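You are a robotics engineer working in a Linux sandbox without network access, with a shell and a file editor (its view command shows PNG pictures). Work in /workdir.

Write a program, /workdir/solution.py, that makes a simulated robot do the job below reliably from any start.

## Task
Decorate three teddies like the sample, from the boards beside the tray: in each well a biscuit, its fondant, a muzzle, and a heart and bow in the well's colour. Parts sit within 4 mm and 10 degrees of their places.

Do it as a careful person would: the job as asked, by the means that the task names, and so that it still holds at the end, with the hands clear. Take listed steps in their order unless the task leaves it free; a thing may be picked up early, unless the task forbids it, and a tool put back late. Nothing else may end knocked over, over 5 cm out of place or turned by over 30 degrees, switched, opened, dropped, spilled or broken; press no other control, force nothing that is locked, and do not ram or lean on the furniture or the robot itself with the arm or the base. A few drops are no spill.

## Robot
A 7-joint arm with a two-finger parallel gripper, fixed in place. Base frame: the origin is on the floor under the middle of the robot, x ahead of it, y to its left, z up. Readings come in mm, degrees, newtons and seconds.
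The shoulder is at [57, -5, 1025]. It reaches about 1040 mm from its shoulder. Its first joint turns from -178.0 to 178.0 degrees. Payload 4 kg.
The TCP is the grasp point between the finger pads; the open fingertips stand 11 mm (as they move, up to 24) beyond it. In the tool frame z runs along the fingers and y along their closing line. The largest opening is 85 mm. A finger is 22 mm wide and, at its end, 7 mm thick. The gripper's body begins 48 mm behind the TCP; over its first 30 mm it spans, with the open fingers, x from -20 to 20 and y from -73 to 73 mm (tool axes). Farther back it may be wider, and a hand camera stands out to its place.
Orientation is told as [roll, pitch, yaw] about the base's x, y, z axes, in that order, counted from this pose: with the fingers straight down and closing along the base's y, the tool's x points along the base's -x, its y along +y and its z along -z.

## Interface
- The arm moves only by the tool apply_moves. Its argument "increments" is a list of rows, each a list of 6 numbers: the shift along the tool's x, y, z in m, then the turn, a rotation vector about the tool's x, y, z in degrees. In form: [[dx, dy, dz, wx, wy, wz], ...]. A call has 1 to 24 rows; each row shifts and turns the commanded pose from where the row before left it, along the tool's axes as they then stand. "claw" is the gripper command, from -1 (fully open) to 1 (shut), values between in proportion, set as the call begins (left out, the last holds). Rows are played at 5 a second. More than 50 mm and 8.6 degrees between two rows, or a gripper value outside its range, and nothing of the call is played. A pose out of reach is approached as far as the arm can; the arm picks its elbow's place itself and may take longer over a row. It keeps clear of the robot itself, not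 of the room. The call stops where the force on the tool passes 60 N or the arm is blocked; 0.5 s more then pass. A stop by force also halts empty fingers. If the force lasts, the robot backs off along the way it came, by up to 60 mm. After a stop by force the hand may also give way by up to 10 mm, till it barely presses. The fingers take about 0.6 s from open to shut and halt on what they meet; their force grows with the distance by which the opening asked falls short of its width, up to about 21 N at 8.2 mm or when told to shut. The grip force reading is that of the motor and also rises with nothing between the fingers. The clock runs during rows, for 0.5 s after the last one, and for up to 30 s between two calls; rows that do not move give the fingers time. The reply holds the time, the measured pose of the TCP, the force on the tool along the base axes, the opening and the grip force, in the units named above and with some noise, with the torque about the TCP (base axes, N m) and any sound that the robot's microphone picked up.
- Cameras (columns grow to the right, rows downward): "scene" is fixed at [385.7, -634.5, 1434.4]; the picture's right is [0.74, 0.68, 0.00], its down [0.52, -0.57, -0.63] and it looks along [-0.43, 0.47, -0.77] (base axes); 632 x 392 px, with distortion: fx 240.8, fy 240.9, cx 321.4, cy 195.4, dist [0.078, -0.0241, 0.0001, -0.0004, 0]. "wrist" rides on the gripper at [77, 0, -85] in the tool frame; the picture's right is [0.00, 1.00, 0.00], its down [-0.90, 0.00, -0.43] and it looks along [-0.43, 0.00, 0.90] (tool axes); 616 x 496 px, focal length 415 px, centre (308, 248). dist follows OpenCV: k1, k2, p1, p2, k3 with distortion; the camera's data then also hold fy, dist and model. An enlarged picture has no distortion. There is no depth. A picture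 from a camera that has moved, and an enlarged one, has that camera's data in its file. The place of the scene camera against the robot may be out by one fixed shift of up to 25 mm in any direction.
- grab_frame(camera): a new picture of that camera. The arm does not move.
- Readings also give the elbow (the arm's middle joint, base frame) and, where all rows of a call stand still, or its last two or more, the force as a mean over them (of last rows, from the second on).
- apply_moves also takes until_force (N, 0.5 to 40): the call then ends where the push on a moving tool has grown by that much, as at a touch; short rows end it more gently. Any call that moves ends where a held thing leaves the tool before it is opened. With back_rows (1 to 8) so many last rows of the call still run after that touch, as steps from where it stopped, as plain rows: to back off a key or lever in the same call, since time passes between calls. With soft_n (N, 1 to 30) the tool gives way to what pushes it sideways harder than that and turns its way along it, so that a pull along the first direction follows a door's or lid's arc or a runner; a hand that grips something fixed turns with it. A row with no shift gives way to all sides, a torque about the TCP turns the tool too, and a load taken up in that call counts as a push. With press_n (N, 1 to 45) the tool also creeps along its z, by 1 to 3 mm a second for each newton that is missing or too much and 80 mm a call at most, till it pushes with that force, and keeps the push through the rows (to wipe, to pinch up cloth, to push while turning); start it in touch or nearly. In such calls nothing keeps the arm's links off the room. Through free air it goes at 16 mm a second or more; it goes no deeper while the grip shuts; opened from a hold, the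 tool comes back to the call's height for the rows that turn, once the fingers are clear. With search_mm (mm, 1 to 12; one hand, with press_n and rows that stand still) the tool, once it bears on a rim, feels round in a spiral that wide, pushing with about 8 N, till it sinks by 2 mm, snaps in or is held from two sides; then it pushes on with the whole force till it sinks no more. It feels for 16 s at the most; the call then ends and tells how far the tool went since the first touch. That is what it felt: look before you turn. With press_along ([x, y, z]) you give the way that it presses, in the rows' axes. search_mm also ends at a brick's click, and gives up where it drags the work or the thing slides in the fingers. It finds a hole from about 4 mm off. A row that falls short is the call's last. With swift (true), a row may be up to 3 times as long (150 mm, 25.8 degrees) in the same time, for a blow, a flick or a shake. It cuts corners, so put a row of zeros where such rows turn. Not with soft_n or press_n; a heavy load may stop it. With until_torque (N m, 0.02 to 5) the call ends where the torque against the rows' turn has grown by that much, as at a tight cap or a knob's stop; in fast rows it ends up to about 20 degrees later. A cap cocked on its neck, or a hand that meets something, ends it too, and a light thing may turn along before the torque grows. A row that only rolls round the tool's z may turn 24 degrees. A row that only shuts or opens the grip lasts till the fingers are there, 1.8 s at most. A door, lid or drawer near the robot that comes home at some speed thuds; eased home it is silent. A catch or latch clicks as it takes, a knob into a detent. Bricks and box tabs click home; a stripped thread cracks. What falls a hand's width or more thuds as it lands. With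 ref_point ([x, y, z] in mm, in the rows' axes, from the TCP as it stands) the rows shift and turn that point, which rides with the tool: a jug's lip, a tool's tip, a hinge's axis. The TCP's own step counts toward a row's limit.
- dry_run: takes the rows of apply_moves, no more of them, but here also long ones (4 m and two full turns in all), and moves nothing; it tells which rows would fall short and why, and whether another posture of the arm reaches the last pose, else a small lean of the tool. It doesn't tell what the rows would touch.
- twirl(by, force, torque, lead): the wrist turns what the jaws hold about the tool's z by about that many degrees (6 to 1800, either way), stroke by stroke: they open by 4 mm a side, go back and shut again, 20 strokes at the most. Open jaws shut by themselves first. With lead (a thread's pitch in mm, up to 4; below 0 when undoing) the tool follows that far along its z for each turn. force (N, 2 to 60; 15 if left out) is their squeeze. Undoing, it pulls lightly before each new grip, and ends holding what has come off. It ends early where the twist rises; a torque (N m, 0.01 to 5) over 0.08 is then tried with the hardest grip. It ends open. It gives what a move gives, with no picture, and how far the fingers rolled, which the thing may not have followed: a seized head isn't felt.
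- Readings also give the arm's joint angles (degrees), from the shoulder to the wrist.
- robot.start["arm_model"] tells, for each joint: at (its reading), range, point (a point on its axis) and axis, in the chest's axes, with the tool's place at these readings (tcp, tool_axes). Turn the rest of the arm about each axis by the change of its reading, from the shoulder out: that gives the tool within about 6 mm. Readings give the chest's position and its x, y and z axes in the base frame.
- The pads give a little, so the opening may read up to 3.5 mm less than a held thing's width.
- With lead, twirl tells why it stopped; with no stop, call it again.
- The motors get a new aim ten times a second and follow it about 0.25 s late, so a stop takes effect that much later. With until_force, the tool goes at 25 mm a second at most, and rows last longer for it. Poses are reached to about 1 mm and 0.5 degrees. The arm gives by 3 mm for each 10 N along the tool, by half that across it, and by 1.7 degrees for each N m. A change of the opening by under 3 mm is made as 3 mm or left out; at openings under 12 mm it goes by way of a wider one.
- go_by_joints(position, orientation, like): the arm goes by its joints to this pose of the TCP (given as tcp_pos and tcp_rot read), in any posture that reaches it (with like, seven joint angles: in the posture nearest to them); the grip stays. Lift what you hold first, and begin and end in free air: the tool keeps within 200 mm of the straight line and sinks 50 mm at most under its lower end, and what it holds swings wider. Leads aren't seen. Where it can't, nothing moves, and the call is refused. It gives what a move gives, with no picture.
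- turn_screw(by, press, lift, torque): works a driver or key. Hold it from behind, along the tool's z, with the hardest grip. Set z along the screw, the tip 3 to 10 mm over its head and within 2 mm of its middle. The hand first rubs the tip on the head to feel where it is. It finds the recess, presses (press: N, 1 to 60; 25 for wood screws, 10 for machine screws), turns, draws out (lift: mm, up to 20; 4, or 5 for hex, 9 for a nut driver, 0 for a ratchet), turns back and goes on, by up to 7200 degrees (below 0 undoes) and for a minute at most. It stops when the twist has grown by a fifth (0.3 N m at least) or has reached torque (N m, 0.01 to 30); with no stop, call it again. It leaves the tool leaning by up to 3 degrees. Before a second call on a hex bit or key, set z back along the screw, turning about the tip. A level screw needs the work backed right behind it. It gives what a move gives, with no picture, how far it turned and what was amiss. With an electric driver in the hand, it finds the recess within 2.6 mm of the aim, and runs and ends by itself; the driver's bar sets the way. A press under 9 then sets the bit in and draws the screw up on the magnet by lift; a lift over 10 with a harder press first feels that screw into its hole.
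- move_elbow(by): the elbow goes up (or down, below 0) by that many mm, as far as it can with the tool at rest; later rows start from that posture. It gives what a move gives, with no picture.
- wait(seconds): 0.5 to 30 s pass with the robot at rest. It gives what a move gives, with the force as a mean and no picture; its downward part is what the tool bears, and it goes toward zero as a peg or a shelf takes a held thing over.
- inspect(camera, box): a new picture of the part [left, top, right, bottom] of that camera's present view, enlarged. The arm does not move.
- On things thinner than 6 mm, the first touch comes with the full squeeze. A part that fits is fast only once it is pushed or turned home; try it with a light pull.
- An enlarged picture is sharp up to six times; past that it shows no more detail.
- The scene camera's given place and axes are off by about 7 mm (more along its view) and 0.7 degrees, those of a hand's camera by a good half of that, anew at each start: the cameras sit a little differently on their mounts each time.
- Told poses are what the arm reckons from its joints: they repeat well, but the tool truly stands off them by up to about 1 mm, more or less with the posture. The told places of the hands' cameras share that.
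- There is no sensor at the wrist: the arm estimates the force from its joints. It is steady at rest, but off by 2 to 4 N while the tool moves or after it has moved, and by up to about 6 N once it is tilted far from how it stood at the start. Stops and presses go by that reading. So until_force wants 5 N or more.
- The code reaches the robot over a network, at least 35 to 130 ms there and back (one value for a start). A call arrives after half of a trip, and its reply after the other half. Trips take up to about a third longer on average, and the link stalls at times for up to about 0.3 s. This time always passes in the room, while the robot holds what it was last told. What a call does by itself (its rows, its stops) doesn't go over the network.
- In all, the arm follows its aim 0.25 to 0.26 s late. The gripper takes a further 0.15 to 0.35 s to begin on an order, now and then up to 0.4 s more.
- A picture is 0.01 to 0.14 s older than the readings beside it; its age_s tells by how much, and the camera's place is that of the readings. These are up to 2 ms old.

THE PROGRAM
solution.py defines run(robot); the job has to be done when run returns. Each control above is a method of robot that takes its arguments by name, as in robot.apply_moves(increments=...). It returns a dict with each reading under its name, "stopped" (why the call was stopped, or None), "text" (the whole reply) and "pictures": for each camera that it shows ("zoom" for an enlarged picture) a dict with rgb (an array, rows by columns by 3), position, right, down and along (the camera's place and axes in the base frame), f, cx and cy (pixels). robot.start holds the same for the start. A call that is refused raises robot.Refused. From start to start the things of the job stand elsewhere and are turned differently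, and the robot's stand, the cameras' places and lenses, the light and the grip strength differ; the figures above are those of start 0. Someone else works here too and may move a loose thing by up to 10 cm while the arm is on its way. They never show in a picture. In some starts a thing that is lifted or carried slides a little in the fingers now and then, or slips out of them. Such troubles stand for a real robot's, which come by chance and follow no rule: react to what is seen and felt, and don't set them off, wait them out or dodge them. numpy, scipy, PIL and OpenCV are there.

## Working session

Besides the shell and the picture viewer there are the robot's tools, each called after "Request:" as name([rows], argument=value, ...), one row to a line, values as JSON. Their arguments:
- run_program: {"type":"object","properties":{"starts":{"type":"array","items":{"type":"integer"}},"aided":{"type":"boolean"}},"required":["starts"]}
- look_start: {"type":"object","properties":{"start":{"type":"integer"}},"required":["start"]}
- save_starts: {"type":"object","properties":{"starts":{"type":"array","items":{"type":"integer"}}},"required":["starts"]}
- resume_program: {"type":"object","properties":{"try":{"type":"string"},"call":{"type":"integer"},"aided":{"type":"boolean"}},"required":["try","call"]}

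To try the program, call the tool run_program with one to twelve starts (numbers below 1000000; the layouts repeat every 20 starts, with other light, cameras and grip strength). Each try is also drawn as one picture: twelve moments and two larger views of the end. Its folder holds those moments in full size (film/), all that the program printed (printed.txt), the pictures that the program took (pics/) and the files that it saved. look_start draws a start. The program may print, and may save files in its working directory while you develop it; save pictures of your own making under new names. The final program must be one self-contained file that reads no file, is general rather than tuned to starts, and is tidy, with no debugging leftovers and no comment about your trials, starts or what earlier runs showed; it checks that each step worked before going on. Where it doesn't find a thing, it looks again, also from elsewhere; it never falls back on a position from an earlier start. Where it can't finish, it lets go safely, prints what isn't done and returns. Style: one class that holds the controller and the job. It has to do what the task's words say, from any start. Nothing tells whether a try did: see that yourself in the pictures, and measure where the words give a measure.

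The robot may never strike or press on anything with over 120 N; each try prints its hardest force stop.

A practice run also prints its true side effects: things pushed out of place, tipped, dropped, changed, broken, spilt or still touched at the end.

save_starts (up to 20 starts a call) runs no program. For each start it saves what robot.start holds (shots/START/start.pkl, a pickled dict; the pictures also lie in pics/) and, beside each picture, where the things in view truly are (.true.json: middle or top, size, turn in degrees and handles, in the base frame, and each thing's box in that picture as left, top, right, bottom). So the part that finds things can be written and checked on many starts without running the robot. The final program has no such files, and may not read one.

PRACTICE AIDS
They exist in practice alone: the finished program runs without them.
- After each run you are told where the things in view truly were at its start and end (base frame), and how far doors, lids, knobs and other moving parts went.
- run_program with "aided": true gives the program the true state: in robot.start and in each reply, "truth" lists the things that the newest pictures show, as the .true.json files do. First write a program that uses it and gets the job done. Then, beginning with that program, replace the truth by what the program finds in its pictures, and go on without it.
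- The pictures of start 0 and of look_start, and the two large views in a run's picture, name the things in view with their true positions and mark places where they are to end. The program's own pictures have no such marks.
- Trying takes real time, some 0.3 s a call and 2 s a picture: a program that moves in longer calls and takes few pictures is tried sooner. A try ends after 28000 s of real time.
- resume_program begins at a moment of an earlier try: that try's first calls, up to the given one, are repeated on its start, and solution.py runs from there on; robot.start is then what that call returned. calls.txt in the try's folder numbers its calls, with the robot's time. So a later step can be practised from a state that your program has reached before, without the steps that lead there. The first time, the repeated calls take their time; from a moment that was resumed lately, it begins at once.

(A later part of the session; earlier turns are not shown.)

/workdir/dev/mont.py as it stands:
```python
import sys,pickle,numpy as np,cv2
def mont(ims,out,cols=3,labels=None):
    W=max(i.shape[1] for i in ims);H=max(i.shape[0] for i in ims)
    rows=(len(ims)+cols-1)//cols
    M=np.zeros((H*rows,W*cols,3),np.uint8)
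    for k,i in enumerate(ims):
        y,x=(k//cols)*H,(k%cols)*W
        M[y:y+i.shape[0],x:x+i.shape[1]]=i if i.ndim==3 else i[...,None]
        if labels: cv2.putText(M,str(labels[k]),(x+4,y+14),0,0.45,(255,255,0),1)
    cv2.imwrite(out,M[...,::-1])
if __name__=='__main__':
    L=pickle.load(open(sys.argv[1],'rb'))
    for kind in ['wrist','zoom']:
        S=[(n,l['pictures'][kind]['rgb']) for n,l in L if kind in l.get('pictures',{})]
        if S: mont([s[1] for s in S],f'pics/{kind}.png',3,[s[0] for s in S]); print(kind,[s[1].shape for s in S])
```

```bash
cd /workdir && cat src/3_job.py
```

```text
class TeddyDecorator:
    """The arm's controller, the hand camera's model and the job."""

    def __init__(self, robot):
        self.robot = robot
        self.reading = robot.start
        self.aim = tool_pose(robot.start)
        self.opening = FULL_OPEN
        self.slipped = False
        joints = np.array(robot.start['arm_model']['point'])
        self.shoulder = robot.start['chest position'] + np.r_[joints[0, :2], joints[1, 2]]
        self.arm_length = np.linalg.norm(joints[[3, 5]] - joints[[1, 3]], axis=1).sum()
        self.hand_length = np.linalg.norm(joints[5] - robot.start['arm_model']['tcp'])
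        self.eye = np.eye(4)
        self.white = np.zeros(3, np.float32)
        self.tray = None
        self.layout = {}
        self.stock = {}
        self.done = {}

    # ------------------------------------------------------------------ the job

    def run(self):
        try:
            self._find_tray()
            self._calibrate()
            self._read_sample()
            for _ in range(2):
                for part in PARTS.values():
                    for well in self._well_order(part):
                        if self._is_due(well, part):
                            self._fill(well, part)
                self._inspect()
                if not self._missing():
                    break
        except (RuntimeError, self.robot.Refused) as error:
            print('Cannot go on:', error)
        self._withdraw()
        missing = self._missing()
        print('Not done: ' + ', '.join(missing) if missing else 'All three teddies are decorated.')

    def _missing(self):
        return [f'{name} in the {colour} well' for well, colour in enumerate(WELLS)
                for name in PARTS if (well, name) not in self.done]

    def _is_due(self, well, part):
        below = [other.name for other in PARTS.values() if other.level < part.level]
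        return (well, part.name) not in self.done and all((well, name) in self.done for name in below)

    def _well_order(self, part):
        """Farthest from the board first, so that nothing is carried over finished work."""
        seen = [pose for (name, _), poses in self.stock.items() if name == part.name for pose in poses]
        return sorted(range(len(WELLS)),
                      key=lambda well: -sum(gap(pose, self._place(well, part)) for pose in seen))

    def _place(self, well, part):
        """Where a part belongs; decorations follow half of their fondant's offset."""
        place = self.tray @ frame(((well - 1) * PITCH, WELL_OFFSET, part.level))
        if part.name in self.layout:
            follow = nudge(0.5 * self.done.get((well, 'fondant'), np.zeros(6)))
            place = place @ follow @ self.layout[part.name]
        return place

    def _offset(self, well, part, pose):
        place = self._place(well, part)
        return change_between(place, turned_like(part, pose, yaw_of(place)))

    def _sits(self, well, part, pose, limits):
        offset = self._offset(well, part, pose)
        return np.linalg.norm(offset[:3]) < limits[0] and np.linalg.norm(offset[3:]) < limits[1]

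    def _fill(self, well, part):
        """Brings one part to its place, starting over wherever a check fails."""
        colour = part.colour or WELLS[well]
        found, last_seen, corrections = None, None, 0
        for _ in range(ATTEMPTS):
            found = found or self._find(part, colour, last_seen)
            if found is None:
                return
            if not self._sits(well, part, found.pose, SEATED):
                hold = self._pick(part, found)
                arrived = hold is not None and self._put(well, part, colour, hold)
                last_seen = self.aim
                found = self._check(well, part, colour) if arrived else None
                corrections += found is not None
            if found and self._sits(well, part, found.pose, SEATED if corrections < 3 else ALLOWED):
                self.done[well, part.name] = self._offset(well, part, found.pose)
                return

    def _check(self, well, part, colour):
        return self._measure(part, colour, self._place(well, part), well)

    def _inspect(self):
        """Looks at every teddy once more and reopens the places that are no longer right."""
        for well in range(len(WELLS)):
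            if (well, 'fondant') not in self.done:
                continue
            fondant = PARTS['fondant']
            views = [self._look(stand, FULL_OPEN)
                     for stand in self._stands(fondant, self._place(well, fondant))]
            self._track_tray(views[-1])
            for part in list(PARTS.values())[2:]:
                if (well, part.name) in self.done:
                    colour, place = part.colour or WELLS[well], self._place(well, part)
                    fit = self._fit(views, part, colour, place, FLAT, (4, 2, 1.5))
                    if fit.match < 0.6 or not self._sits(well, part, fit.pose, ALLOWED):
                        del self.done[well, part.name]
                        self.stock.setdefault((part.name, colour), []).append(place)

    def _withdraw(self):
        """Sets down what is still held, opens the hand and takes it clear of the work."""
        if self._holding():
            self._lower(raised(self.aim, -CARRY_HEIGHT - TRAY_FLOOR))
            self._grip(self.reading['width'] + 8)
        if self.tray is not None:
            self._move(raised(self.aim, max(0, self.tray[2, 3] + 200 - self.aim[2, 3])))
        self._grip(FULL_OPEN)

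    # ------------------------------------------------------------------ picking and placing

    def _grip_pose(self, part, pose, depth):
        """The tool's pose for a grip across the part, leaning no more than the reach demands."""
        tips = frame(pose[:3, 3], yaw_of(pose)) @ frame((0, part.grip_y, -depth), -90)
        back = frame((0, 0, -tip_length(part.width)))
        choices = [tips @ frame(pitch=lean) @ DOWN @ back
                   for lean in sorted(range(-30, 31, 2), key=abs)]
        return min(choices, key=lambda tool: self._overreach(raised(tool, 35)))

    def _stands(self, part, pose):
        """Two viewpoints for a part: from straight above, and from just over its grip."""
        over = raised(self._grip_pose(part, pose, 0), 30)
        return over @ frame((-55, 0, -35)), over

    def _pick(self, part, found):
        """Grips and lifts a measured part.  Gives its pose in the hand, or None."""
        wide = part.width + 11
        depth = min(part.depth, -0.5) if found.seated else part.depth
        grip = self._grip_pose(part, found.pose, depth)
        self._move(raised(grip, 12), opening=wide, step=20)
        if self._lower(grip):
            self._settle(raised(self.aim, tip_length(part.width) - tip_length(wide) + 0.4))
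        self._grip(part.width + 4)
        self._grip(part.width - part.squeeze)
        if self.reading['width'] - self.opening < 1.5:
            self._grip(self.opening - 3.1)
        hold = np.linalg.inv(tool_pose(self.reading)) @ found.pose
        self.slipped = False
        if self._holding():
            lift = self.tray[2, 3] + CARRY_HEIGHT - found.pose[2, 3]
            self._move(raised(self.aim, max(lift, 10)), step=10)
            if self._holding():
                return hold
        self._grip(wide)
        self._move(raised(self.aim, 30))
        return None

    def _put(self, well, part, colour, hold):
        """Carries the held part to its well and lets it go there.  Tells whether it arrived."""
        for _ in range(3):
            hover = raised(self._place(well, part), CARRY_HEIGHT - part.level)
            self._move(hover @ np.linalg.inv(hold), step=25, careful=True)
            if not self._holding():
                return False
            view = self._look()
            if self._track_tray(view) < 10:
                break
        fit = self._fit([view], part, colour, view.tool @ hold, FLAT, (4, 2, 1.5))
        if fit.match > 0.6:
            hold = np.linalg.inv(view.tool) @ fit.pose
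        tool = self._place(well, part) @ np.linalg.inv(hold)
        tips = apply(tool, [(x, 0, tip_length(part.width))
                            for x in (-FINGER_HALF_WIDTH, FINGER_HALF_WIDTH)])
        under_fingers = self.tray[2, 3] + max(part.level, RIM_HEIGHT)
        tool = raised(tool, max(0.5, under_fingers + 1.0 - tips[:, 2].min()))
        self._move(raised(tool, 8), step=10, careful=True)
        if self._holding():
            self._lower(tool)
        self._grip(part.width + 9)
        self._move(raised(self.aim, 25), step=15)
        return True

    def _holding(self):
        return not self.slipped and self.reading['width'] - self.opening > 1.0

    # ------------------------------------------------------------------ finding the tray

    def _find_tray(self):
        """Sweeps the hand camera round the robot until it shows the tray."""
        view = self._view(self.robot.start['pictures']['wrist'])
        height = self.aim[2, 3]
        bearings = iter((20, 45, 70, 30, 0, -25, -50, -75))
        while not self._spot_tray(view):
            bearing = next(bearings, None)
            if bearing is None:
                raise RuntimeError('the tray is nowhere to be seen')
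            stand = frame(yaw=bearing) @ frame((560, 0, height), 180, CAMERA_LEAN) @ DOWN
            view = self._look(stand, FULL_OPEN)

    def _calibrate(self):
        """Finds the camera's true mount from views of the tray, and the tray's height by touch."""
        def stand(x, turn, height):
            return self.tray @ frame((x, 0, height), turn - 90) @ DOWN

        for _ in range(3):
            self.eye = np.eye(4)
            self._look_for_tray()
            views = [self._look(stand(*place), FULL_OPEN) for place in (
                (0, -90, 90), (0, 90, 90), (0, 0, 90), (-PITCH, 0, 60), (PITCH, 0, 60))]
            self.tray, match = self._fit_tray(views, self.tray, MOUNT, (16, 12, 8, 5, 3, 2))
            if match < 0.75:
                continue
            floor = self._touch(self.tray @ frame((0, -8, 0), -90) @ DOWN)
            if floor is None:
                continue
            self.eye = np.linalg.inv(views[2].mount) @ raised(views[2].mount @ self.eye,
                                                              floor - self.tray[2, 3])
            self.tray[2, 3] = floor
            self.tray, match = self._fit_tray(views, self.tray, MOUNT, (3, 2, 1.5))
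            if match > 0.75:
                strips = apply(self.tray, [[(x * PITCH / 2, y, 0) for y in range(-40, 41, 4)]
                                           for x in (-1, 1)])
                pixels = [sample(view.colour, self._project(view, strips)) for view in views[:3]]
                self.white = np.median(np.reshape(pixels, (-1, 3)), axis=0)
                return
        raise RuntimeError('the camera cannot be calibrated on the tray')

    def _touch(self, spot):
        """The height of the surface near a spot, felt with the fingertips."""
        self._move(raised(spot, 70), opening=10)
        self._move(raised(spot, tip_length(10) + 18), step=15)
        touched = self._lower(raised(spot, tip_length(10) - 20), step=1)
        height = self.reading['tcp_pos'][2] - tip_length(self.reading['width'])
        self._move(raised(spot, 90), step=20)
        return height if touched else None

    def _look_for_tray(self, level=None):
        """Finds the tray again from above, near where it last was."""
        last = self.tray
        for x, y in ((0, -25), (0, -110), (0, 60), (-110, -25), (110, -25)):
            if self._spot_tray(self._look(self._overhead(apply(last, (x, y, 0)), 280)), level):
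                return
        raise RuntimeError('the tray is lost')

    def _track_tray(self, view):
        """Updates the tray's pose from a close view.  Gives how far it has moved."""
        last = self.tray
        tray, match = self._fit_tray([view], last, TRAY, (3, 1.5))
        if match > 0.7:
            self.tray = tray
        elif not self._spot_tray(view, last[2, 3]):
            self._look_for_tray(last[2, 3])
            return np.inf
        return gap(last, self.tray) + abs(wrap(yaw_of(last) - yaw_of(self.tray)))

    def _spot_tray(self, view, level=None):
        """Searches a view for the row of panels, at any height unless one is given."""
        top = view.mount[2, 3]
        levels = top - np.geomspace(180, 640, 10) if level is None else [level]
        tray = self._match_tray(view, levels, range(0, 360, 12), 6)
        if level is None:
            levels = top - (top - tray[2, 3]) * np.linspace(0.9, 1.1, 7)
        tray = self._match_tray(view, levels, yaw_of(tray) + np.arange(-8, 9, 2), 3)
        tray, match = self._fit_tray([view], tray, TRAY + (2,) * (level is None), (6, 3, 2, 1.5))
        if match > 0.7:
            self.tray = tray
        return match > 0.7

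    def _match_tray(self, view, levels, yaws, step):
        x, y = np.meshgrid(np.arange(-132, 133, step), np.arange(-48, 49, step))
        pattern, mask = np.zeros(x.shape + (2,), np.float32), np.ones(x.shape, np.float32)
        for well, colour in enumerate(WELLS):
            across = abs(x - (well - 1) * PITCH)
            pattern[(across < PANEL[0] / 2) & (abs(y) < PANEL[1] / 2)] = COLOURS[colour]
            mask[(across < 24) & (abs(y - WELL_OFFSET) < 32)] = 0
        matches = []
        for level, yaw in itertools.product(levels, yaws):
            distance = (level - view.mount[2, 3]) / view.mount[2, 2]
            plane = frame(apply(view.mount, (0, 0, distance)), yaw)
            points, colours, clear = self._top_view(view, plane, 0.8 * distance + 100, step)
            faint = 1e-3 * np.sin(points[..., :2])
            tint = np.where(clear[..., None], colours[..., :2], faint).astype(np.float32)
            score = np.nan_to_num(cv2.matchTemplate(tint, pattern, cv2.TM_CCOEFF_NORMED, mask=mask))
            corner = np.unravel_index(score.argmax(), score.shape)
            middle = points[corner[0] + x.shape[0] // 2, corner[1] + x.shape[1] // 2]
            matches.append((score[corner], frame(middle, yaw)))
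        return max(matches, key=lambda match: match[0])[1]

    def _fit_tray(self, views, tray, free, reaches):
        """Fits the panels' edges.  The state is the tray's x, y, z and yaw, the mount's error
        and the edges' bias.  Gives the tray's pose and the share of the edges that agree."""
        points, normals, tints = panel_edges()
        state = np.r_[tray[:3, 3], yaw_of(tray), change_between(np.eye(4), self.eye), 0]
        free = list(free) + [10]
        prior = np.r_[np.zeros(4), np.full(3, 0.02), np.full(3, 0.3), 2]

        def placed(values):
            state[free] = values
            pose = frame(state[:3], state[3])
            return apply(pose, points + state[10] * normals), normals @ pose[:3, :3].T

        def misses(values):
            edge, eye = placed(values), nudge(state[4:10])
            return np.concatenate([self._misses(view, *edge, pixels, eye)[clear & sharp]
< truncated lines 304-388 >
...(part, guess)[0], opening)
            if well is not None and self._track_tray(above) > 10:
                guess = self._place(well, part)
                continue
            poses = [pose for pose in self._spot(above, part, colour, guess, 110 if well is None else 30)
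                     if self._is_loose(above, part, colour, pose)]
            if not poses:
                return None
            seen = turned_like(part, min(poses, key=lambda pose: gap(pose, guess)), yaw_of(self.tray))
            moved = gap(seen, guess) > 15 or abs(wrap(yaw_of(seen) - yaw_of(guess))) > 25
            guess = seen
            if moved:
                continue
            views = [above, self._look(self._stands(part, guess)[1], opening)]
            found = self._locate(views, part, colour, guess, 15)
            if found is None:
                continue
            if found.dots < len(part.dots):
                return None
            level = self.tray[2, 3] + (PEG_HEIGHT if well is None else part.level)
            expected = abs(found.pose[2, 3] - level) < 2.2 and tilt_of(found.pose) == 0
            if expected:
                pose = frame((*found.pose[:2, 3], level), yaw_of(found.pose))
                found = self._fit(views, part, colour, pose, FLAT, (1.5,))
            found.pose = turned_like(part, found.pose, yaw_of(self.tray))
            found.seated = expected and well is not None
            return found
        return None

    def _locate(self, views, part, colour, guess, radius):
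        """The full pose of the part that two views show near a guess, or None."""
        rays = []
        for view in views:
            poses = self._spot(view, part, colour, guess, radius)
            if not poses:
                return None
            pose = min(poses, key=lambda other: gap(other, guess))
            origin = (view.mount @ self.eye)[:3, 3]
            rays.append((origin, apply(pose, (0, 0, part.walls[1])) - origin))
        (first, out), (second, back) = rays
        runs = np.linalg.lstsq(np.c_[out, -back], second - first, rcond=None)[0]
        top = (first + runs[0] * out + second + runs[1] * back) / 2
        pose = frame(top - (0, 0, part.walls[1]), yaw_of(pose))
        level = self._fit(views, part, colour, pose, FLAT + (2,))
        leaning = self._fit(views, part, colour, level.pose, range(6))
        sag = np.sin(np.radians(tilt_of(leaning.pose))) * part.radius
        best = leaning if sag > 1.8 else level
        on_table = abs(best.pose[2, 3] - self.tray[2, 3] - 5) < 20
        return best if best.match > 0.65 and on_table else None

    def _spot(self, view, part, colour, around, radius):
        """Rough poses of the things in a view that have the part's outline and colour."""
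        step, turn = (1.0, 6) if part.radius > 20 else (0.6, 10)
        plane = frame(around[:3, 3] + (0, 0, part.walls[1]))
        points, colours, clear = self._top_view(view, plane, radius + part.radius + 3, step)
        alike = (clear * likeness(colours, colour)).astype(np.float32)
        half = int(part.radius / step) + 2
        rows, columns = np.nonzero(cv2.blur(alike, (half, half))[half:-half, half:-half] > 0.4)
        if not len(rows):
            return []
        crop = np.s_[rows.min():rows.max() + 2 * half + 1, columns.min():columns.max() + 2 * half + 1]
        points, alike, grain = points[crop], alike[crop], edge_field(colours[crop], clear[crop], step)
        yaws = np.arange(0, part.period or 1, turn)
        scores = [cv2.matchTemplate(alike, body, cv2.TM_CCORR) * cv2.matchTemplate(grain, rim, cv2.TM_CCORR)
                  for body, rim in (stencils(part, yaw, step, half) for yaw in yaws)]
        best, which = np.max(scores, axis=0), np.argmax(scores, axis=0)
        poses = []
        while best.max() > 0.5 and len(poses) < 8:
            row, column = np.unravel_index(best.argmax(), best.shape)
            x, y, _ = points[row + half, column + half]
            poses.append(frame((x, y, around[2, 3]), yaws[which[row, column]]))
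            cv2.circle(best, (int(column), int(row)), int(part.radius / step), 0, -1)
        return poses

    def _fit(self, views, part, colour, pose, free, reaches=(3, 2, 1.5)):
        """Fits a part's silhouette and dark dots in the views, changing only the free axes."""
        free = [axis for axis in free if axis != 5 or part.period] + [6]
        change = np.zeros(7)

        def misses(values):
            change[free] = values
            moved = pose @ nudge(change[:6])
            terms = [self._misses(view, apply(moved, rim + change[6] * part.normals),
                                  part.normals @ moved[:3, :3].T, pixels)[clear & sharp]
                     for view, rim, pixels, clear, sharp in edges]
            for view, dot, pixel in dots:
                point = apply(moved, dot)
                scale = np.linalg.norm(point - view.mount[:3, 3]) / view.focal
                terms += [(self._project(view, point) - pixel) * scale] * 12
            return np.concatenate(terms + [0.02 * values, values[-1:]])

        for reach in reaches:
            edges = [(view, *self._part_edges(view, part, colour, pose, reach)) for view in views]
            dots = [(view, dot, self._dot(view, pose @ frame(dot), reach))
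                    for view in views for dot in part.dots]
            dots = [dot for dot in dots if dot[2] is not None]
            fit = least_squares(misses, np.zeros(len(free)), loss='cauchy', f_scale=reach / 4)
            change[free] = fit.x
            pose = pose @ nudge(change[:6])
        visible = sum(clear.sum() for *_, clear, _ in edges)
        used = sum((clear & sharp).sum() for *_, clear, sharp in edges)
        agree = (abs(fit.fun[:used]) < 0.8).sum()
        return SimpleNamespace(pose=pose, dots=len(dots),
                               match=agree / max(visible, 0.4 * len(views) * len(part.points)))

    def _part_edges(self, view, part, colour, pose, reach):
        """The outline as the camera sees it past the part's walls, and the edges found near it."""
        camera = apply(np.linalg.inv(pose), (view.mount @ self.eye)[:3, 3])
        facing = ((camera - part.points) * part.normals).sum(1) > 0
        rim = part.points + np.where(facing, *part.walls)[:, None] * (0, 0, 1)
        face = apply(pose, part.points - 2 * part.normals + (0, 0, part.height))
        colours, clear = self._colours(view, face[None])
        inside = colours[clear & (likeness(colours, colour) > 0.3)]
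        own = np.median(inside, axis=0) if len(inside) else np.r_[COLOURS[colour], -0.5]

        def closeness(samples):
            return -np.minimum(np.linalg.norm((samples - own) * (1, 1, 0.08), axis=-1), 0.4)

        return (rim, *self._edges(view, apply(pose, rim), part.normals @ pose[:3, :3].T, reach, closeness))

    def _dot(self, view, place, reach):
        """The pixel of a small dark dot (an eye or a nose) near a place, or None."""
        points, colours, clear = self._top_view(view, place, reach + 4, 0.25)
        light = np.ascontiguousarray(colours[..., 2])
        disc = cv2.getStructuringElement(cv2.MORPH_ELLIPSE, (23, 23))
        dark = cv2.GaussianBlur(cv2.morphologyEx(light, cv2.MORPH_BLACKHAT, disc) * clear, (0, 0), 2.5)
        near = np.linalg.norm(points - place[:3, 3], axis=-1) < reach
        peak = np.unravel_index((dark * near).argmax(), dark.shape)
        if dark[peak] < 0.25:
            return None
        close = np.linalg.norm(points - points[peak], axis=-1) < 2.5
        weight = np.maximum(dark - 0.5 * dark[peak], 0) * close
        return self._project(view, np.tensordot(weight, points, 2) / weight.sum())

    # ------------------------------------------------------------------ the hand camera

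    def _overhead(self, point, height):
        """The tool's pose that puts the camera straight above a point."""
        camera = frame((point[0], point[1], self.tray[2, 3] + height), yaw_of(self.tray) - 90, CAMERA_LEAN)
        return camera @ DOWN @ frame(np.negative(CAMERA))

    def _look(self, stand=None, opening=None):
        if stand is not None:
            self._move(stand, opening=opening)
        return self._view(self.robot.grab_frame(camera='wrist')['pictures']['wrist'])

    def _view(self, picture):
        """A picture as log colours, with its camera and a mask of what the fingers leave clear."""
        mount = frame(picture['position'])
        axes = np.transpose([picture['right'], picture['down'], picture['along']])
        mount[:3, :3] = Rotation.from_matrix(axes).as_matrix()
        logs = np.log(cv2.GaussianBlur(picture['rgb'].astype(np.float32), (0, 0), 0.8) + 4)
        red, green, blue = np.moveaxis(logs, -1, 0)
        view = SimpleNamespace(mount=mount, focal=picture['f'], centre=(picture['cx'], picture['cy']),
                               colour=np.dstack([red - green, blue - green, logs.mean(-1)]),
                               tool=tool_pose(self.reading), clear=np.zeros_like(red))
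        view.clear[2:-2, 2:-2] = 1
        tip = (0, self.reading['width'] / 2, tip_length(self.reading['width']))
        for side, corners in itertools.product((-1, 1), (FINGER, LINKAGE)):
            pixels = self._project(view, apply(view.tool, np.add(corners, tip) * (1, side, 1)))
            cv2.fillConvexPoly(view.clear, cv2.convexHull(pixels.astype(np.int32)), 0)
        return view

    def _project(self, view, points, eye=None):
        camera = view.mount @ (self.eye if eye is None else eye)
        local = (points - camera[:3, 3]) @ camera[:3, :3]
        return local[..., :2] / np.maximum(local[..., 2:], 1) * view.focal + view.centre

    def _colours(self, view, points):
        """The colours at a grid of points, without the warm tint of shade, and where they show."""
        pixels = self._project(view, points)
        colours = sample(view.colour, pixels) - self.white
        shade = np.clip(-0.5 - colours[..., 2:], 0, 1.2)
        return colours - shade * SHADE_TINT, sample(view.clear, pixels) > 0.99

    def _top_view(self, view, plane, radius, step):
        ticks = np.arange(-radius, radius + step / 2, step)
        points = apply(plane, np.dstack([*np.meshgrid(ticks, ticks), np.zeros((len(ticks),) * 2)]))
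        return (points, *self._colours(view, points))

    def _edges(self, view, points, normals, reach, measure):
        """Along each normal, the pixel where a measure of the colour falls most steeply."""
        steps = np.linspace(-reach, reach, 41)
        colours, clear = self._colours(view, points[:, None] + steps[:, None] * normals[:, None])
        fall = -np.gradient(measure(colours), steps, axis=1)
        best = (fall * (1 - 0.4 * (steps / reach) ** 2)).argmax(1)
        peak = fall[np.arange(len(best)), best]
        weight = np.maximum(fall - 0.5 * peak[:, None], 0) * (abs(steps - steps[best, None]) < 1.2)
        offset = weight @ steps / (weight.sum(1) + 1e-9)
        return self._project(view, points + offset[:, None] * normals), clear.all(1), peak > 0.022

    def _misses(self, view, points, normals, pixels, eye=None):
        """How far the found edge pixels lie across the outline, in mm."""
        here = self._project(view, points, eye)
        along = self._project(view, points + np.cross((0, 0, 1), normals), eye) - here
        miss = pixels - here
        return (miss[:, 0] * along[:, 1] - miss[:, 1] * along[:, 0]) / (along ** 2).sum(1)

    # ------------------------------------------------------------------ the arm

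    def _overreach(self, tool):
        wrist = apply(tool, (0, 0, -self.hand_length))
        return max(0.0, np.linalg.norm(wrist - self.shoulder) - self.arm_length + 18)

    def _rows(self, goal, step, ease):
        """Rows along a straight line, turning the way round that the last joint allows."""
        def angles(tool):
            roll, pitch, yaw = Rotation.from_matrix((tool @ DOWN)[:3, :3]).as_euler('xyz', degrees=True)
            x, y, _ = tool[:3, 3] - self.shoulder
            return np.array([yaw, pitch, roll]), wrap(180 + yaw - np.degrees(np.arctan2(y, x)))

        (start, twist), (end, end_twist) = angles(self.aim), angles(goal)
        joint = self.reading['joint angles'][-1]
        turn = end_twist - joint - wrap(twist - joint)
        end[0] = start[0] + turn + wrap(end[0] - start[0] - turn)
        shift = goal[:3, 3] - self.aim[:3, 3]
        size = max(np.linalg.norm(shift) / step, np.linalg.norm(end - start) / 7.5)
        shares = np.linspace(0, 1, int(size * (1.6 if ease else 1)) + 2)
        if ease:
            shares = (1 - np.cos(np.pi * shares)) / 2
        poses = [frame(self.aim[:3, 3] + share * shift, *(start + share * (end - start)))
                 @ DOWN for share in shares]
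        return [change_between(*pair) for pair in itertools.pairwise(poses)]

    def _play(self, rows, opening=None, **options):
        """Plays rows and keeps track of the commanded pose.  Tells whether all of them ran."""
        if opening is not None:
            self.opening = float(np.clip(opening, 0, FULL_OPEN))
            options['claw'] = 1 - 2 * self.opening / FULL_OPEN
        for first in range(0, len(rows), 24):
            batch = rows[first:first + 24]
            self.reading = self.robot.apply_moves(
                increments=[(row / (1000, 1000, 1000, 1, 1, 1)).tolist() for row in batch], **options)
            measured = tool_pose(self.reading)
            if self.reading['stopped'] or 'out of reach' in self.reading['text']:
                self.slipped |= 'left the tool' in (self.reading['stopped'] or '')
                self.aim = measured
                return False
            for row in batch:
                self.aim = self.aim @ nudge(row)
            self.aim = measured @ nudge(np.clip(change_between(measured, self.aim), -SLACK, SLACK))
        return True

    def _move(self, goal, opening=None, step=45.0, careful=False):
        """Goes to a pose.  A careful move starts and ends softly and is given up after a slip."""
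        for _ in range(2):
            if self._play(self._rows(goal, step, careful) + STILL * 2, opening):
                return
            if careful and self.slipped:
                return

    def _settle(self, goal):
        """Works off the last fraction of a millimetre."""
        for _ in range(3):
            error = goal[:3, 3] - self.reading['tcp_pos']
            if abs(error[2]) < 0.35 and abs(error).max() < 0.7:
                return
            self._play([change_between(self.aim, frame(0.8 * error) @ self.aim)])

    def _lower(self, goal, step=2.0):
        """Goes down slowly to a pose.  Tells whether the hand met something on the way."""
        if self._play(self._rows(goal, step, False), until_force=6):
            self._settle(goal)
            return False
        return True

    def _grip(self, opening):
        self._play(STILL * 4, opening)


def run(robot):
    TeddyDecorator(robot).run()
```

```bash
cd /workdir && cat dev/log.py dev/x1.py dev/show.py; ls runs | tail -8; cat runs/014_start9/log.txt | head -120
```

```text
# ---------------- development logging
import pickle, time, traceback
np.set_printoptions(suppress=True, precision=1, linewidth=200)
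TN={'biscuit':'bare teddy biscuit','fondant':'fondant teddy cover','heart':'tummy heart','bow':'sugar bow','muzzle':'sugar muzzle'}
def ps(T): return '(%.1f %.1f %.1f y%.1f t%.1f)'%(*T[:3,3],yaw_of(T),tilt_of(T))
class Logged(TeddyDecorator):
    def __init__(s,robot):
        super().__init__(robot); s.lines=[]; s.truth=robot.start.get('truth',[]); s.pics=[]; s.ncall=0; s.notes=[]; s.tag=''
    def log(s,*a): s.lines.append('%5.0f c%d p%d '%(s.reading['clock'],s.ncall,len(s.pics))+' '.join(str(x) for x in a))
    def note(s,*a): s.log('!!',*a); s.notes.append(s.lines[-1])
    def tr(s,name,T):
        c=[t for t in s.truth if t['name']==TN.get(name,name)]
        if not c: return ''
        t=min(c,key=lambda t:np.linalg.norm(np.array(t['centre'][:2])-T[:2,3]))
        return 'true(%d %d z%d-%d y%d t%d %s)'%(*t['centre'][:2],*t['foot_top_z'],t['yaw'],t['tilt'],'x'.join('%d'%x for x in t['size']))
    def _play(s,rows,opening=None,**o):
        ok=super()._play(rows,opening,**o); s.ncall+=(len(rows)+23)//24 if ok else 1; r=s.reading; s.truth=r.get('truth',s.truth)
        if not ok: (s.log if 'until_force' in o and not s.slipped else s.note)('stop',r['tcp_pos'],r['ft_force'],r['width'],(r['stopped'] or 'reach')[:70],r['joint angles'][-1])
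        snd=[l for l in r['text'].splitlines() if 'sound' in l.lower() or 'heard' in l.lower()]
        if snd: s.note(snd)
        return ok
    def _look(s,stand=None,opening=None):
        if stand is not None: s._move(stand,opening=opening)
        g=s.robot.grab_frame(camera='wrist'); s.ncall+=1; s.truth=g.get('truth',s.truth); p=g['pictures']['wrist']
        s.pics.append(dict(tag=s.tag,pic={**p,'rgb':cv2.imencode('.png',p['rgb'],[cv2.IMWRITE_PNG_COMPRESSION,1])[1]},reading={k:v for k,v in s.reading.items() if k in('tcp_pos','tcp_rot','width','joint angles','clock')},truth=s.truth,eye=s.eye,white=s.white,tray=s.tray))
        return s._view(p)
    def _calibrate(s):
        s.tag='cal'; super()._calibrate(); s.log('cal',change_between(np.eye(4),s.eye).round(2).tolist(),ps(s.tray),s.tr('teddy tray',s.tray),s.white)
    def _fit_tray(s,views,tray,free,reaches):
        T,m=super()._fit_tray(views,tray,free,reaches)
        if len(views)>1 or m<0.85 or gap(T,tray)>1: s.log('  trayfit',len(views),ps(T),'m %.2f'%m)
        return T,m
    def _read_sample(s):
        s.tag='sample'; super()._read_sample(); s.log('layout',{k:ps(v) for k,v in s.layout.items()},{k:len(v) for k,v in s.stock.items()})
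    def _scan(s,point,wanted=None):
        super()._scan(point,wanted)
        if wanted: s.note('scan',np.round(point),{k:[ps(p) for p in v] for k,v in s.stock.items() if k==(wanted[0][0].name,wanted[0][1])})
    def _locate(s,views,part,colour,guess,radius):
        f=super()._locate(views,part,colour,guess,radius)
        s.log('  locate',part.name,f and '%s m %.2f dots %d'%(ps(f.pose),f.match,f.dots)); return f
    def _measure(s,part,colour,guess,well=None):
        s.tag=f'{part.name} {colour} '+('find' if well is None else 'check'); n=len(s.pics); f=super()._measure(part,colour,guess,well)
        (s.log if f and len(s.pics)==n+2 else s.note)(' measure',part.name,colour,well,f and '%s m %.2f'%(ps(f.pose),f.match),s.tr(part.name,f.pose if f else guess),s._offset(well,part,f.pose) if f and well is not None else '')
        return f
    def _grip(s,o):
        super()._grip(o); r=s.reading
        if r['gripper_force']>1 or r['width']-s.opening>.8: s.log('  grip ask %.1f w %.1f F %.1f'%(o,r['width'],r['gripper_force']),r['tcp_pos'],r['tcp_rot'])
    def _pick(s,part,found):
        h=super()._pick(part,found); r=s.reading
        (s.log if h is not None else s.note)(' pick',part.name,h is not None,'lean %.0f w %.1f F %.1f'%(tilt_of(s.aim@DOWN),r['width'],r['gripper_force']),s.tr(part.name,s.aim)); return h
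    def _fit(s,views,part,colour,pose,free,reaches=(3,2,1.5)):
        f=super()._fit(views,part,colour,pose,free,reaches)
        if reaches[0]==4:
            d=change_between(pose,f.pose); (s.log if f.match>.6 and abs(d[:2]).max()<2 and abs(d[5])<5 else s.note)('  held' if len(views)==1 else '  inspect',part.name,d[[0,1,5]],'m %.2f dots %d'%(f.match,f.dots),ps(f.pose),s.tr(part.name,f.pose),'w',s.reading['width'],s.reading['gripper_force'])
        return f
    def _put(s,well,part,colour,hold):
        s.tag=f'{part.name} {colour} hover'; ok=super()._put(well,part,colour,hold)
        if not ok: s.note(' put failed',part.name,s.reading['tcp_pos'],s.tr(part.name,s.aim))
        return ok
    def _fill(s,well,part):
        s.log('FILL',well,part.name); super()._fill(well,part)
        if (well,part.name) not in s.done: s.note('fill failed',well,part.name)
    def _inspect(s): s.tag='inspect'; super()._inspect()
    def score(s):
        g=s.robot.grab_frame(camera='wrist') if not s.truth else None
        s._look(s._overhead(s.tray[:3,3],290),85); T=s.truth
        tr=[t for t in T if t['name']=='teddy tray']
        if not tr: return
        I=np.linalg.inv(frame([*tr[0]['centre'][:2],755],tr[0]['yaw'])); out=[]
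        for k,y in dict(biscuit=0,fondant=0,muzzle=7,heart=-15.5,bow=22.5).items():
            for w in range(3):
                c=[(apply(I,[*t['centre'][:2],t['foot_top_z'][0]])-((w-1)*86,4+y,PARTS[k].level),t) for t in T if t['name']==TN[k]]
                if not c: out.append(f'{k[:3]}{w} unseen'); continue
                d,t=min(c,key=lambda x:np.linalg.norm(x[0]))
                out.append('%s%d %.1f/%d/%d'%(k[:3],w,np.linalg.norm(d),wrap(t['yaw']-tr[0]['yaw'],PARTS[k].period) if PARTS[k].period else 0,t['tilt']))
        print(' '.join(out))
def run(robot):
    j=Logged(robot); t0=time.process_time()
    try:
        j.run()
        if 'truth' in robot.start: j.score()
    except Exception: print(traceback.format_exc()[-900:])
    open('log.txt','w').write('\n'.join(j.lines)+'\n'); pickle.dump(j.pics,open('pics.pkl','wb'))
    print('cpu %.0f pics %d notes %d'%(time.process_time()-t0,len(j.pics),len(j.notes)))
    print('\n'.join(n[:170] for n in j.notes[:4]))
CFG=[(8,4,35.5),(8,2,35.5),(4,4,35.5),(12,2,38),(8,4,33),(4,2.5,34)]
class X(Logged):
    def run(s):
        s._find_tray(); s._calibrate()
        s._scan(apply(s.tray,(300,-15,0)))
        part=PARTS['fondant']; k=int(s.robot.start['tcp_pos'][0]*10); out=[]
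        for guess in sorted(s.stock['fondant','tan'],key=lambda p:gap(p,s.tray)):
            f=s._measure(part,'tan',guess); home=f.pose
            for i in range(5):
                k+=1; yc,dp,ask=CFG[k%len(CFG)]; part.grip_y=yc; part.width=39.5
                g=s._grip_pose(part,f.pose,dp); s._move(raised(g,12),opening=50,step=20); s._lower(g)
                s._grip(43.5); s._grip(ask); r=s.reading; s.slipped=False
                line='%s lean %d w %.1f F %.1f'%((yc,dp,ask),round(tilt_of(s.aim@DOWN)),r['width'],r['gripper_force'])
                hold=np.linalg.inv(tool_pose(r))@f.pose; up=raised(s.aim,21)
                s._move(up,step=10); ph='lift'
                if s._holding():
                    ph='carry'; s._move(frame(home[:3,:3]@(-60,-110,0))@up,step=25,careful=True)
                    if s._holding(): s._move(up,step=25,careful=True)
                if s._holding():
                    v=s._look(); h=s._fit([v],part,'tan',v.tool@hold,FLAT,(4,2,1.5)); d=change_between(v.tool@hold,h.pose)[[0,1,5]]
                    t=min([t for t in s.truth if t['name']==TN['fondant']],key=lambda t:np.linalg.norm(t['centre'][:2]-h.pose[:2,3]))
                    line+=' | w %.1f held %s t%d'%(s.reading['width'],d,t['tilt'])
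                    hold=np.linalg.inv(v.tool)@h.pose
                    s._lower(raised(home,dp+1)@np.linalg.inv(hold)); at=tool_pose(s.reading)@hold
                    line+=' at %s'%change_between(home,at)[[0,1,5]]
                else: line+=' SLIP '+ph
                s._grip(49); s._move(raised(s.aim,25),step=15)
                f=s._measure(part,'tan',home)
                if f: line+=' end %s'%change_between(home,f.pose)[[0,1,5]]
                t=min([t for t in s.truth if t['name']==TN['fondant']],key=lambda t:np.linalg.norm(t['centre'][:2]-home[:2,3]))
                bad=t['size'][0]<57.5; out.append(line+(' BROKEN' if bad else ''))
                if f is None or gap(f.pose,home)>8 or bad: break
            out.append('-')
        open('x.txt','w').write('\n'.join(out)+'\n')
    def score(s): pass
    def note(s,*a): s.log('!!',*a)
Logged=X
import pickle,sys,cv2,numpy as np
sys.path.insert(0,'dev')
from mont import mont
P=pickle.load(open(sys.argv[1]+'/pics.pkl','rb')); idx=[int(x) for x in sys.argv[2:]]
ims=[(255*(cv2.imdecode(P[i-1]['pic']['rgb'],1)/255)**.75).astype(np.uint8) for i in idx]
mont(ims,'pics/a.png',min(3,len(ims)) if len(ims)!=4 else 2,[f"{i} {P[i-1]['tag']}" for i in idx])
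012_start6
012_start8
012_start9
013_start5
014_start14
014_start2
014_start5
014_start9
    0 c0 p0   trayfit 1 (432.7 389.0 764.5 y-46.7 t0.0) m 1.00
   11 c2 p1   trayfit 1 (435.5 400.6 766.6 y-46.7 t0.0) m 1.00
   33 c13 p6   trayfit 5 (439.1 395.8 766.6 y-43.9 t0.0) m 0.74
   35 c15 p7   trayfit 1 (378.6 320.7 766.5 y-42.6 t0.0) m 1.00
   58 c26 p12   trayfit 5 (381.8 316.0 766.5 y-42.7 t0.0) m 1.00
   69 c29 p12 stop [375.7, 309.6, 779.4] [-0.9, -0.6, 0.2] 10.4 stopped in row 10: the force on the tool changed by as much as was ask 26.6
   71 c30 p12   trayfit 5 (381.8 316.0 755.4 y-42.7 t0.0) m 1.00
   71 c30 p12 cal [5.36, 0.53, 10.85, -0.17, 0.09, 0.09] (381.8 316.0 755.4 y-42.7 t0.0) true(381 315 z750-759 y-43 t0 270x100x9) [ 0.  -0.   5.1]
   79 c36 p15   locate fondant (620.8 228.9 762.0 y-48.6 t0.0) m 1.00 dots 4
   79 c36 p15  measure fondant tan None (620.9 229.0 762.4 y-48.6 t0.0) m 1.00 true(620 229 z762-766 y-49 t0 58x58x4) 
   88 c41 p15   grip ask 38.0 w 40.4 F 6.9 [629.9, 236.5, 782.9] [0.1, 0.3, -138.5]
   95 c45 p16   held fondant [ 0.5 -0.6 -1. ] m 0.76 dots 2 (620.9 228.4 783.5 y-49.7 t0.1) true(620 229 z783-787 y-49 t0 58x58x4) w 40.4 6.5
  105 c54 p18   locate fondant (621.5 229.6 762.7 y-49.0 t0.0) m 0.99 dots 4
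  105 c54 p18  measure fondant tan None (621.5 229.6 762.7 y-49.0 t0.0) m 0.99 true(621 230 z762-766 y-49 t0 58x58x4) 
  112 c58 p18   grip ask 33.0 w 36.4 F 14.5 [628.0, 235.3, 781.7] [0.0, 0.2, -138.9]
  120 c62 p19   held fondant [-1.2 -0.7 -0. ] m 0.79 dots 2 (619.7 230.2 783.5 y-49.0 t0.0) true(620 229 z783-786 y-50 t0 58x58x4) w 36.4 14.1
  128 c69 p21   locate fondant (622.9 228.2 762.5 y-49.0 t0.0) m 0.86 dots 4
  128 c69 p21  measure fondant tan None (622.9 228.2 762.5 y-49.0 t0.0) m 0.86 true(622 228 z762-766 y-49 t0 58x58x4) 
  137 c73 p21 !! stop [626.1, 230.8, 782.7] [-0.2, -1.1, 1.4] 34.0 stopped in row 4: the held thing left the tool; the commanded pose is  37.0
  145 c80 p23   locate fondant None
  149 c84 p25   locate fondant (618.6 231.4 762.7 y-44.0 t14.4) m 0.73 dots 4
  149 c84 p25 !!  measure fondant tan None (618.6 231.4 762.7 y-44.0 t14.4) m 0.73 true(618 232 z762-766 y-48 t0 58x58x4) 
  164 c95 p27   locate fondant (617.8 231.7 762.0 y-42.7 t14.3) m 0.73 dots 4
  164 c95 p27  measure fondant tan None (617.8 231.7 762.0 y-42.7 t14.3) m 0.73 true(617 232 z762-766 y-46 t0 58x58x4) 
  180 c106 p29   locate fondant (617.2 231.9 761.8 y-41.7 t14.4) m 0.71 dots 4
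  180 c106 p29  measure fondant tan None (617.2 231.9 761.8 y-41.7 t14.4) m 0.71 true(617 232 z762-766 y-45 t0 58x58x4) 
  184 c110 p31   locate fondant (675.1 167.5 762.5 y-48.6 t0.0) m 1.00 dots 4
  184 c110 p31  measure fondant tan None (675.1 167.5 762.5 y-48.6 t0.0) m 1.00 true(674 167 z762-765 y-49 t0 58x58x4) 
  193 c115 p31 !! stop [677.9, 170.3, 780.6] [-0.8, -2.1, 0.2] 38.0 stopped in row 4: the held thing left the tool; the commanded pose is  41.2
  193 c115 p31   grip ask 35.5 w 38.0 F 0.0 [677.9, 170.3, 780.6] [0.1, 0.0, -138.5]
  201 c122 p33   locate fondant (675.0 167.0 761.8 y-46.8 t6.6) m 0.79 dots 4
  201 c122 p33  measure fondant tan None (675.0 167.0 761.8 y-46.8 t6.6) m 0.79 true(674 167 z762-765 y-48 t0 58x58x4) 
  217 c134 p35   locate fondant (676.0 169.0 761.3 y-50.2 t5.2) m 0.82 dots 4
  217 c134 p35  measure fondant tan None (676.0 169.0 761.3 y-50.2 t5.2) m 0.82 true(676 169 z762-765 y-51 t0 58x58x4) 
  225 c138 p35   grip ask 33.0 w 34.8 F 5.7 [682.1, 174.5, 779.8] [0.0, 0.0, -140.2]
  232 c142 p36   held fondant [1.4 0.8 1.7] m 0.80 dots 1 (677.6 168.3 782.1 y-48.5 t5.2) true(676 169 z781-787 y-50 t2 58x58x4) w 34.8 5.1
  242 c150 p38   locate fondant (674.4 169.0 761.6 y-49.1 t6.2) m 0.81 dots 4
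  242 c150 p38  measure fondant tan None (674.4 169.0 761.6 y-49.1 t6.2) m 0.81 true(674 169 z762-765 y-51 t0 58x58x4) 
  249 c154 p38 !! stop [677.2, 171.8, 781.9] [-1.1, -1.7, -0.6] 35.6 stopped in row 4: the held thing left the tool; the commanded pose is  40.5
  249 c154 p38   grip ask 34.0 w 35.6 F 0.0 [677.2, 171.8, 781.9] [-0.1, 0.1, -139.0]
  256 c158 p39 !!   held fondant [ 5.3 -4.2  3.3] m 0.09 dots 1 (674.6 161.6 783.3 y-45.9 t6.2) true(673 169 z762-766 y-48 t0 58x58x4) w 35.6 0.0
  270 c168 p41   locate fondant None
  273 c172 p43   locate fondant None
  277 c176 p45   locate fondant None
  281 c180 p47   locate fondant None
  281 c180 p47 !!  measure fondant tan None None true(675 169 z762-766 y-54 t0 58x58x4) 
  285 c184 p49   locate fondant (726.3 108.8 762.3 y-48.2 t0.0) m 0.99 dots 4
  285 c184 p49  measure fondant tan None (726.3 108.8 762.4 y-48.2 t0.0) m 1.00 true(726 109 z762-765 y-48 t0 58x58x4) 
  292 c188 p49   grip ask 35.5 w 37.6 F 9.9 [731.6, 114.0, 780.6] [0.1, 0.0, -137.9]
  300 c192 p50   held fondant [ 0.4 -0.3  0.3] m 0.88 dots 2 (726.7 108.7 783.2 y-47.9 t0.1) true(726 109 z783-786 y-48 t0 58x58x4) w 37.6 10.1
  309 c200 p52   locate fondant (727.5 109.4 762.8 y-48.4 t0.0) m 1.00 dots 4
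  309 c200 p52  measure fondant tan None (727.5 109.4 762.8 y-48.4 t0.0) m 1.00 true(727 109 z762-765 y-48 t0 58x58x4) 
  316 c204 p52   grip ask 35.5 w 38.0 F 13.0 [733.8, 114.2, 783.2] [-0.1, -0.1, -138.4]
  324 c208 p53   held fondant [-0.4 -0.5 -0.3] m 0.82 dots 2 (726.3 109.9 783.3 y-48.7 t0.0) true(726 109 z782-786 y-49 t0 58x58x4) w 38.0 13.1
  334 c216 p55   locate fondant (726.8 108.5 761.9 y-48.4 t0.0) m 0.99 dots 4
  334 c216 p55  measure fondant tan None (726.8 108.5 761.9 y-48.4 t0.0) m 0.99 true(726 108 z762-765 y-48 t0 58x58x4) 
  341 c220 p55   grip ask 35.5 w 37.6 F 8.0 [729.9, 110.9, 780.6] [0.0, 0.0, -138.4]
  348 c224 p56   held fondant [ 1.1 -0.5  0.2] m 0.83 dots 2 (727.2 107.1 782.4 y-48.2 t0.0) true(726 108 z782-786 y-48 t0 58x58x4) w 37.6 7.7
  357 c231 p58   locate fondant (725.9 108.9 762.1 y-48.0 t0.0) m 1.00 dots 4
  357 c231 p58  measure fondant tan None (725.9 108.9 762.1 y-48.0 t0.0) m 1.00 true(725 109 z762-765 y-48 t0 58x58x4) 
  367 c238 p58   grip ask 38.0 w 40.0 F 8.1 [735.2, 117.4, 782.4] [-0.1, 0.0, -137.8]
  375 c242 p59   held fondant [ 0.8 -0.9  1.5] m 0.81 dots 2 (724.9 107.5 782.6 y-46.5 t0.0) true(724 109 z782-787 y-48 t1 58x58x4) w 40.0 8.0
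  384 c249 p61   locate fondant (726.6 110.7 762.1 y-49.4 t0.0) m 0.99 dots 4
  384 c249 p61  measure fondant tan None (726.6 110.7 762.1 y-49.4 t0.0) m 0.99 true(726 111 z762-765 y-49 t0 58x58x4) 
  394 c256 p61   grip ask 33.0 w 36.9 F 16.2 [732.1, 116.1, 780.3] [0.0, 0.1, -139.3]
  401 c260 p62   held fondant [ 0.6 -0.8  0.7] m 0.79 dots 2 (726.2 108.9 783.1 y-48.7 t0.0) true(725 110 z783-787 y-49 t0 58x58x4) w 36.9 15.7
  411 c269 p64   locate fondant (726.3 110.3 762.5 y-48.7 t0.0) m 0.98 dots 4
  411 c269 p64  measure fondant tan None (726.3 110.3 762.4 y-48.7 t0.0) m 0.98 true(726 110 z762-765 y-49 t0 58x58x4) 
```

```bash
cd /workdir && sed -n 298,392p src/3_job.py; cat runs/014_start9/x.txt; python dev/show.py runs/014_start9 15 18 21 23 31 33 36 38 41
```

```text
            pose = frame(state[:3], state[3])
            return apply(pose, points + state[10] * normals), normals @ pose[:3, :3].T

        def misses(values):
            edge, eye = placed(values), nudge(state[4:10])
            return np.concatenate([self._misses(view, *edge, pixels, eye)[clear & sharp]
                                   for view, (pixels, clear, sharp) in zip(views, edges)]
                                  + [prior * state])

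        for reach in reaches:
            edges = [self._edges(view, *placed(state[free]), reach,
                                 lambda colours: (colours[..., :2] * tints[:, None]).sum(-1))
                     for view in views]
            fit = least_squares(misses, state[free], loss='cauchy', f_scale=reach / 3)
            state[free] = fit.x
            self.eye = nudge(state[4:10])
        visible = sum(clear.sum() for _, clear, _ in edges)
        agree = (abs(fit.fun[:-len(state)]) < 0.8).sum()
        return frame(state[:3], state[3]), agree / max(visible, 45)

    # ------------------------------------------------------------------ finding the parts

    def _read_sample(self):
        """Measures where the sample teddy wears its muzzle, heart and bow."""
        fondant, heart = PARTS['fondant'], PARTS['heart']
        for station in STATIONS * 2:
            self._scan(apply(self.tray, (*station, 0)))
            if station == STATIONS[0]:
                continue
            for guess in self.stock.pop(('heart', 'yellow'), []):
                views = [self._look(stand, FULL_OPEN) for stand in self._stands(heart, guess @ frame((0, 15, 0)))]
                body = self._locate(views, fondant, 'tan', guess, 30)
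                if body is None:
                    continue
                level = frame(body.pose[:3, 3], yaw_of(body.pose))
                for part in list(PARTS.values())[2:]:
                    worn = self._locate(views, part, part.colour or 'yellow', raised(level, fondant.height), 30)
                    if worn:
                        fit = self._fit(views[:1], part, part.colour or 'yellow',
                                        frame((*worn.pose[:2, 3], level[2, 3] + fondant.height), yaw_of(worn.pose)), FLAT)
                        offset = change_between(level, turned_like(part, fit.pose, yaw_of(level)))
                        self.layout[part.name] = nudge(offset * (1, 1, 0, 0, 0, 1))
                if len(self.layout) == 3:
                    return
        raise RuntimeError('the sample cannot be read')

    def _scan(self, point, wanted=None):
        """Looks down on a point and notes the loose parts round it."""
        view = self._look(self._overhead(point, 290), FULL_OPEN)
        around = frame((point[0], point[1], self.tray[2, 3] + PEG_HEIGHT))
        everything = [(part, colour) for part in PARTS.values()
                      for colour in ([part.colour] if part.colour else WELLS)]
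        for part, colour in wanted or everything + [(PARTS['heart'], 'yellow')]:
            known = self.stock.setdefault((part.name, colour), [])
            for pose in self._spot(view, part, colour, around, 230):
                if self._is_loose(view, part, colour, pose) and all(gap(pose, other) > 8 for other in known):
                    known.append(turned_like(part, pose, yaw_of(self.tray)))

    def _is_loose(self, view, part, colour, pose):
        """False for what belongs to the sample on its yellow card or to a finished place."""
        _, colours, _ = self._top_view(view, pose, 30, 2)
        if colour != 'yellow' and likeness(colours, 'yellow').mean() > 0.12:
            return False
        return all(gap(pose, self._place(well, part)) > 7
                   for well, name in self.done if name == part.name)

    def _find(self, part, colour, last_seen):
        """Measures the nearest loose part of a kind, searching ever wider when none is known."""
        wanted = [(part, colour)]
        if last_seen is not None:
            self._scan(last_seen[:3, 3], wanted)
        origin = self.tray if last_seen is None else last_seen
        for count, station in enumerate((None,) + STATIONS):
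            if count == 1:
                self._look_for_tray(self.tray[2, 3])
            if station:
                self._scan(apply(self.tray, (*station, 0)), wanted)
            known = self.stock.setdefault((part.name, colour), [])
            known.sort(key=lambda pose: gap(pose, origin))
            while known:
                found = self._measure(part, colour, known.pop(0))
                if found:
                    known[:] = [pose for pose in known if gap(pose, found.pose) > 8]
                    return found
        return None

    def _measure(self, part, colour, guess, well=None):
        """Measures a part from two sides: on its peg, or in a well if one is named."""
        opening = part.width + 20
        for _ in range(4):
            above = self._look(self._stands(part, guess)[0], opening)
            if well is not None and self._track_tray(above) > 10:
                guess = self._place(well, part)
                continue
            poses = [pose for pose in self._spot(above, part, colour, guess, 110 if well is None else 30)
(12, 2, 38) lean 0 w 40.4 F 6.9 | w 40.4 held [ 0.5 -0.6 -1. ] t0 at [ 0.1  0.6 -0.1] end [-0.1  0.8 -0.4]
(8, 4, 33) lean 0 w 36.4 F 14.5 | w 36.4 held [-1.2 -0.7 -0. ] t0 at [ 0.4  0.4 -0.4] end [ 1.9  0.9 -0.4]
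(4, 2.5, 34) lean 0 w 34.0 F 0.9 SLIP lift end [-3.4 -0.2  3.9]
(8, 4, 35.5) lean 0 w 36.0 F 0.0 SLIP lift end [-4.  -0.6  5. ]
(8, 2, 35.5) lean 0 w 36.0 F 0.1 SLIP lift end [-4.6 -0.9  6. ]
-
(4, 4, 35.5) lean 0 w 38.0 F 0.0 SLIP lift end [ 0.3 -0.4  1.6]
(12, 2, 38) lean 0 w 38.4 F 0.3 SLIP lift end [-0.6  1.7 -1.7]
(8, 4, 33) lean 0 w 34.8 F 5.7 | w 34.8 held [1.4 0.8 1.7] t2 at [-0.3  0.2 -0.1] end [-1.5  0.5 -0.6]
(4, 2.5, 34) lean 0 w 35.6 F 0.0 | w 35.6 held [ 5.3 -4.2  3.3] t0 at [ 0.2  0.2 -0. ]
-
(8, 4, 35.5) lean 0 w 37.6 F 9.9 | w 37.6 held [ 0.4 -0.3  0.3] t0 at [-0.6  0.1 -0.2] end [ 0.3  1.3 -0.2]
(8, 2, 35.5) lean 0 w 38.0 F 13.0 | w 38.0 held [-0.4 -0.5 -0.3] t0 at [-0.7  0.2 -0. ] end [ 0.6  0.2 -0.2]
(4, 4, 35.5) lean 0 w 37.6 F 8.0 | w 37.6 held [ 1.1 -0.5  0.2] t0 at [ 0.4 -0.6  0. ] end [-0.4 -0.3  0.2]
(12, 2, 38) lean 0 w 40.0 F 8.1 | w 40.0 held [ 0.8 -0.9  1.5] t1 at [-0.2 -0.5  0.2] end [-1.2  1.5 -1.2]
(8, 4, 33) lean 0 w 36.9 F 16.2 | w 36.9 held [ 0.6 -0.8  0.7] t0 at [-0.1  0.4  0. ] end [-1.1  1.  -0.6]
-
```

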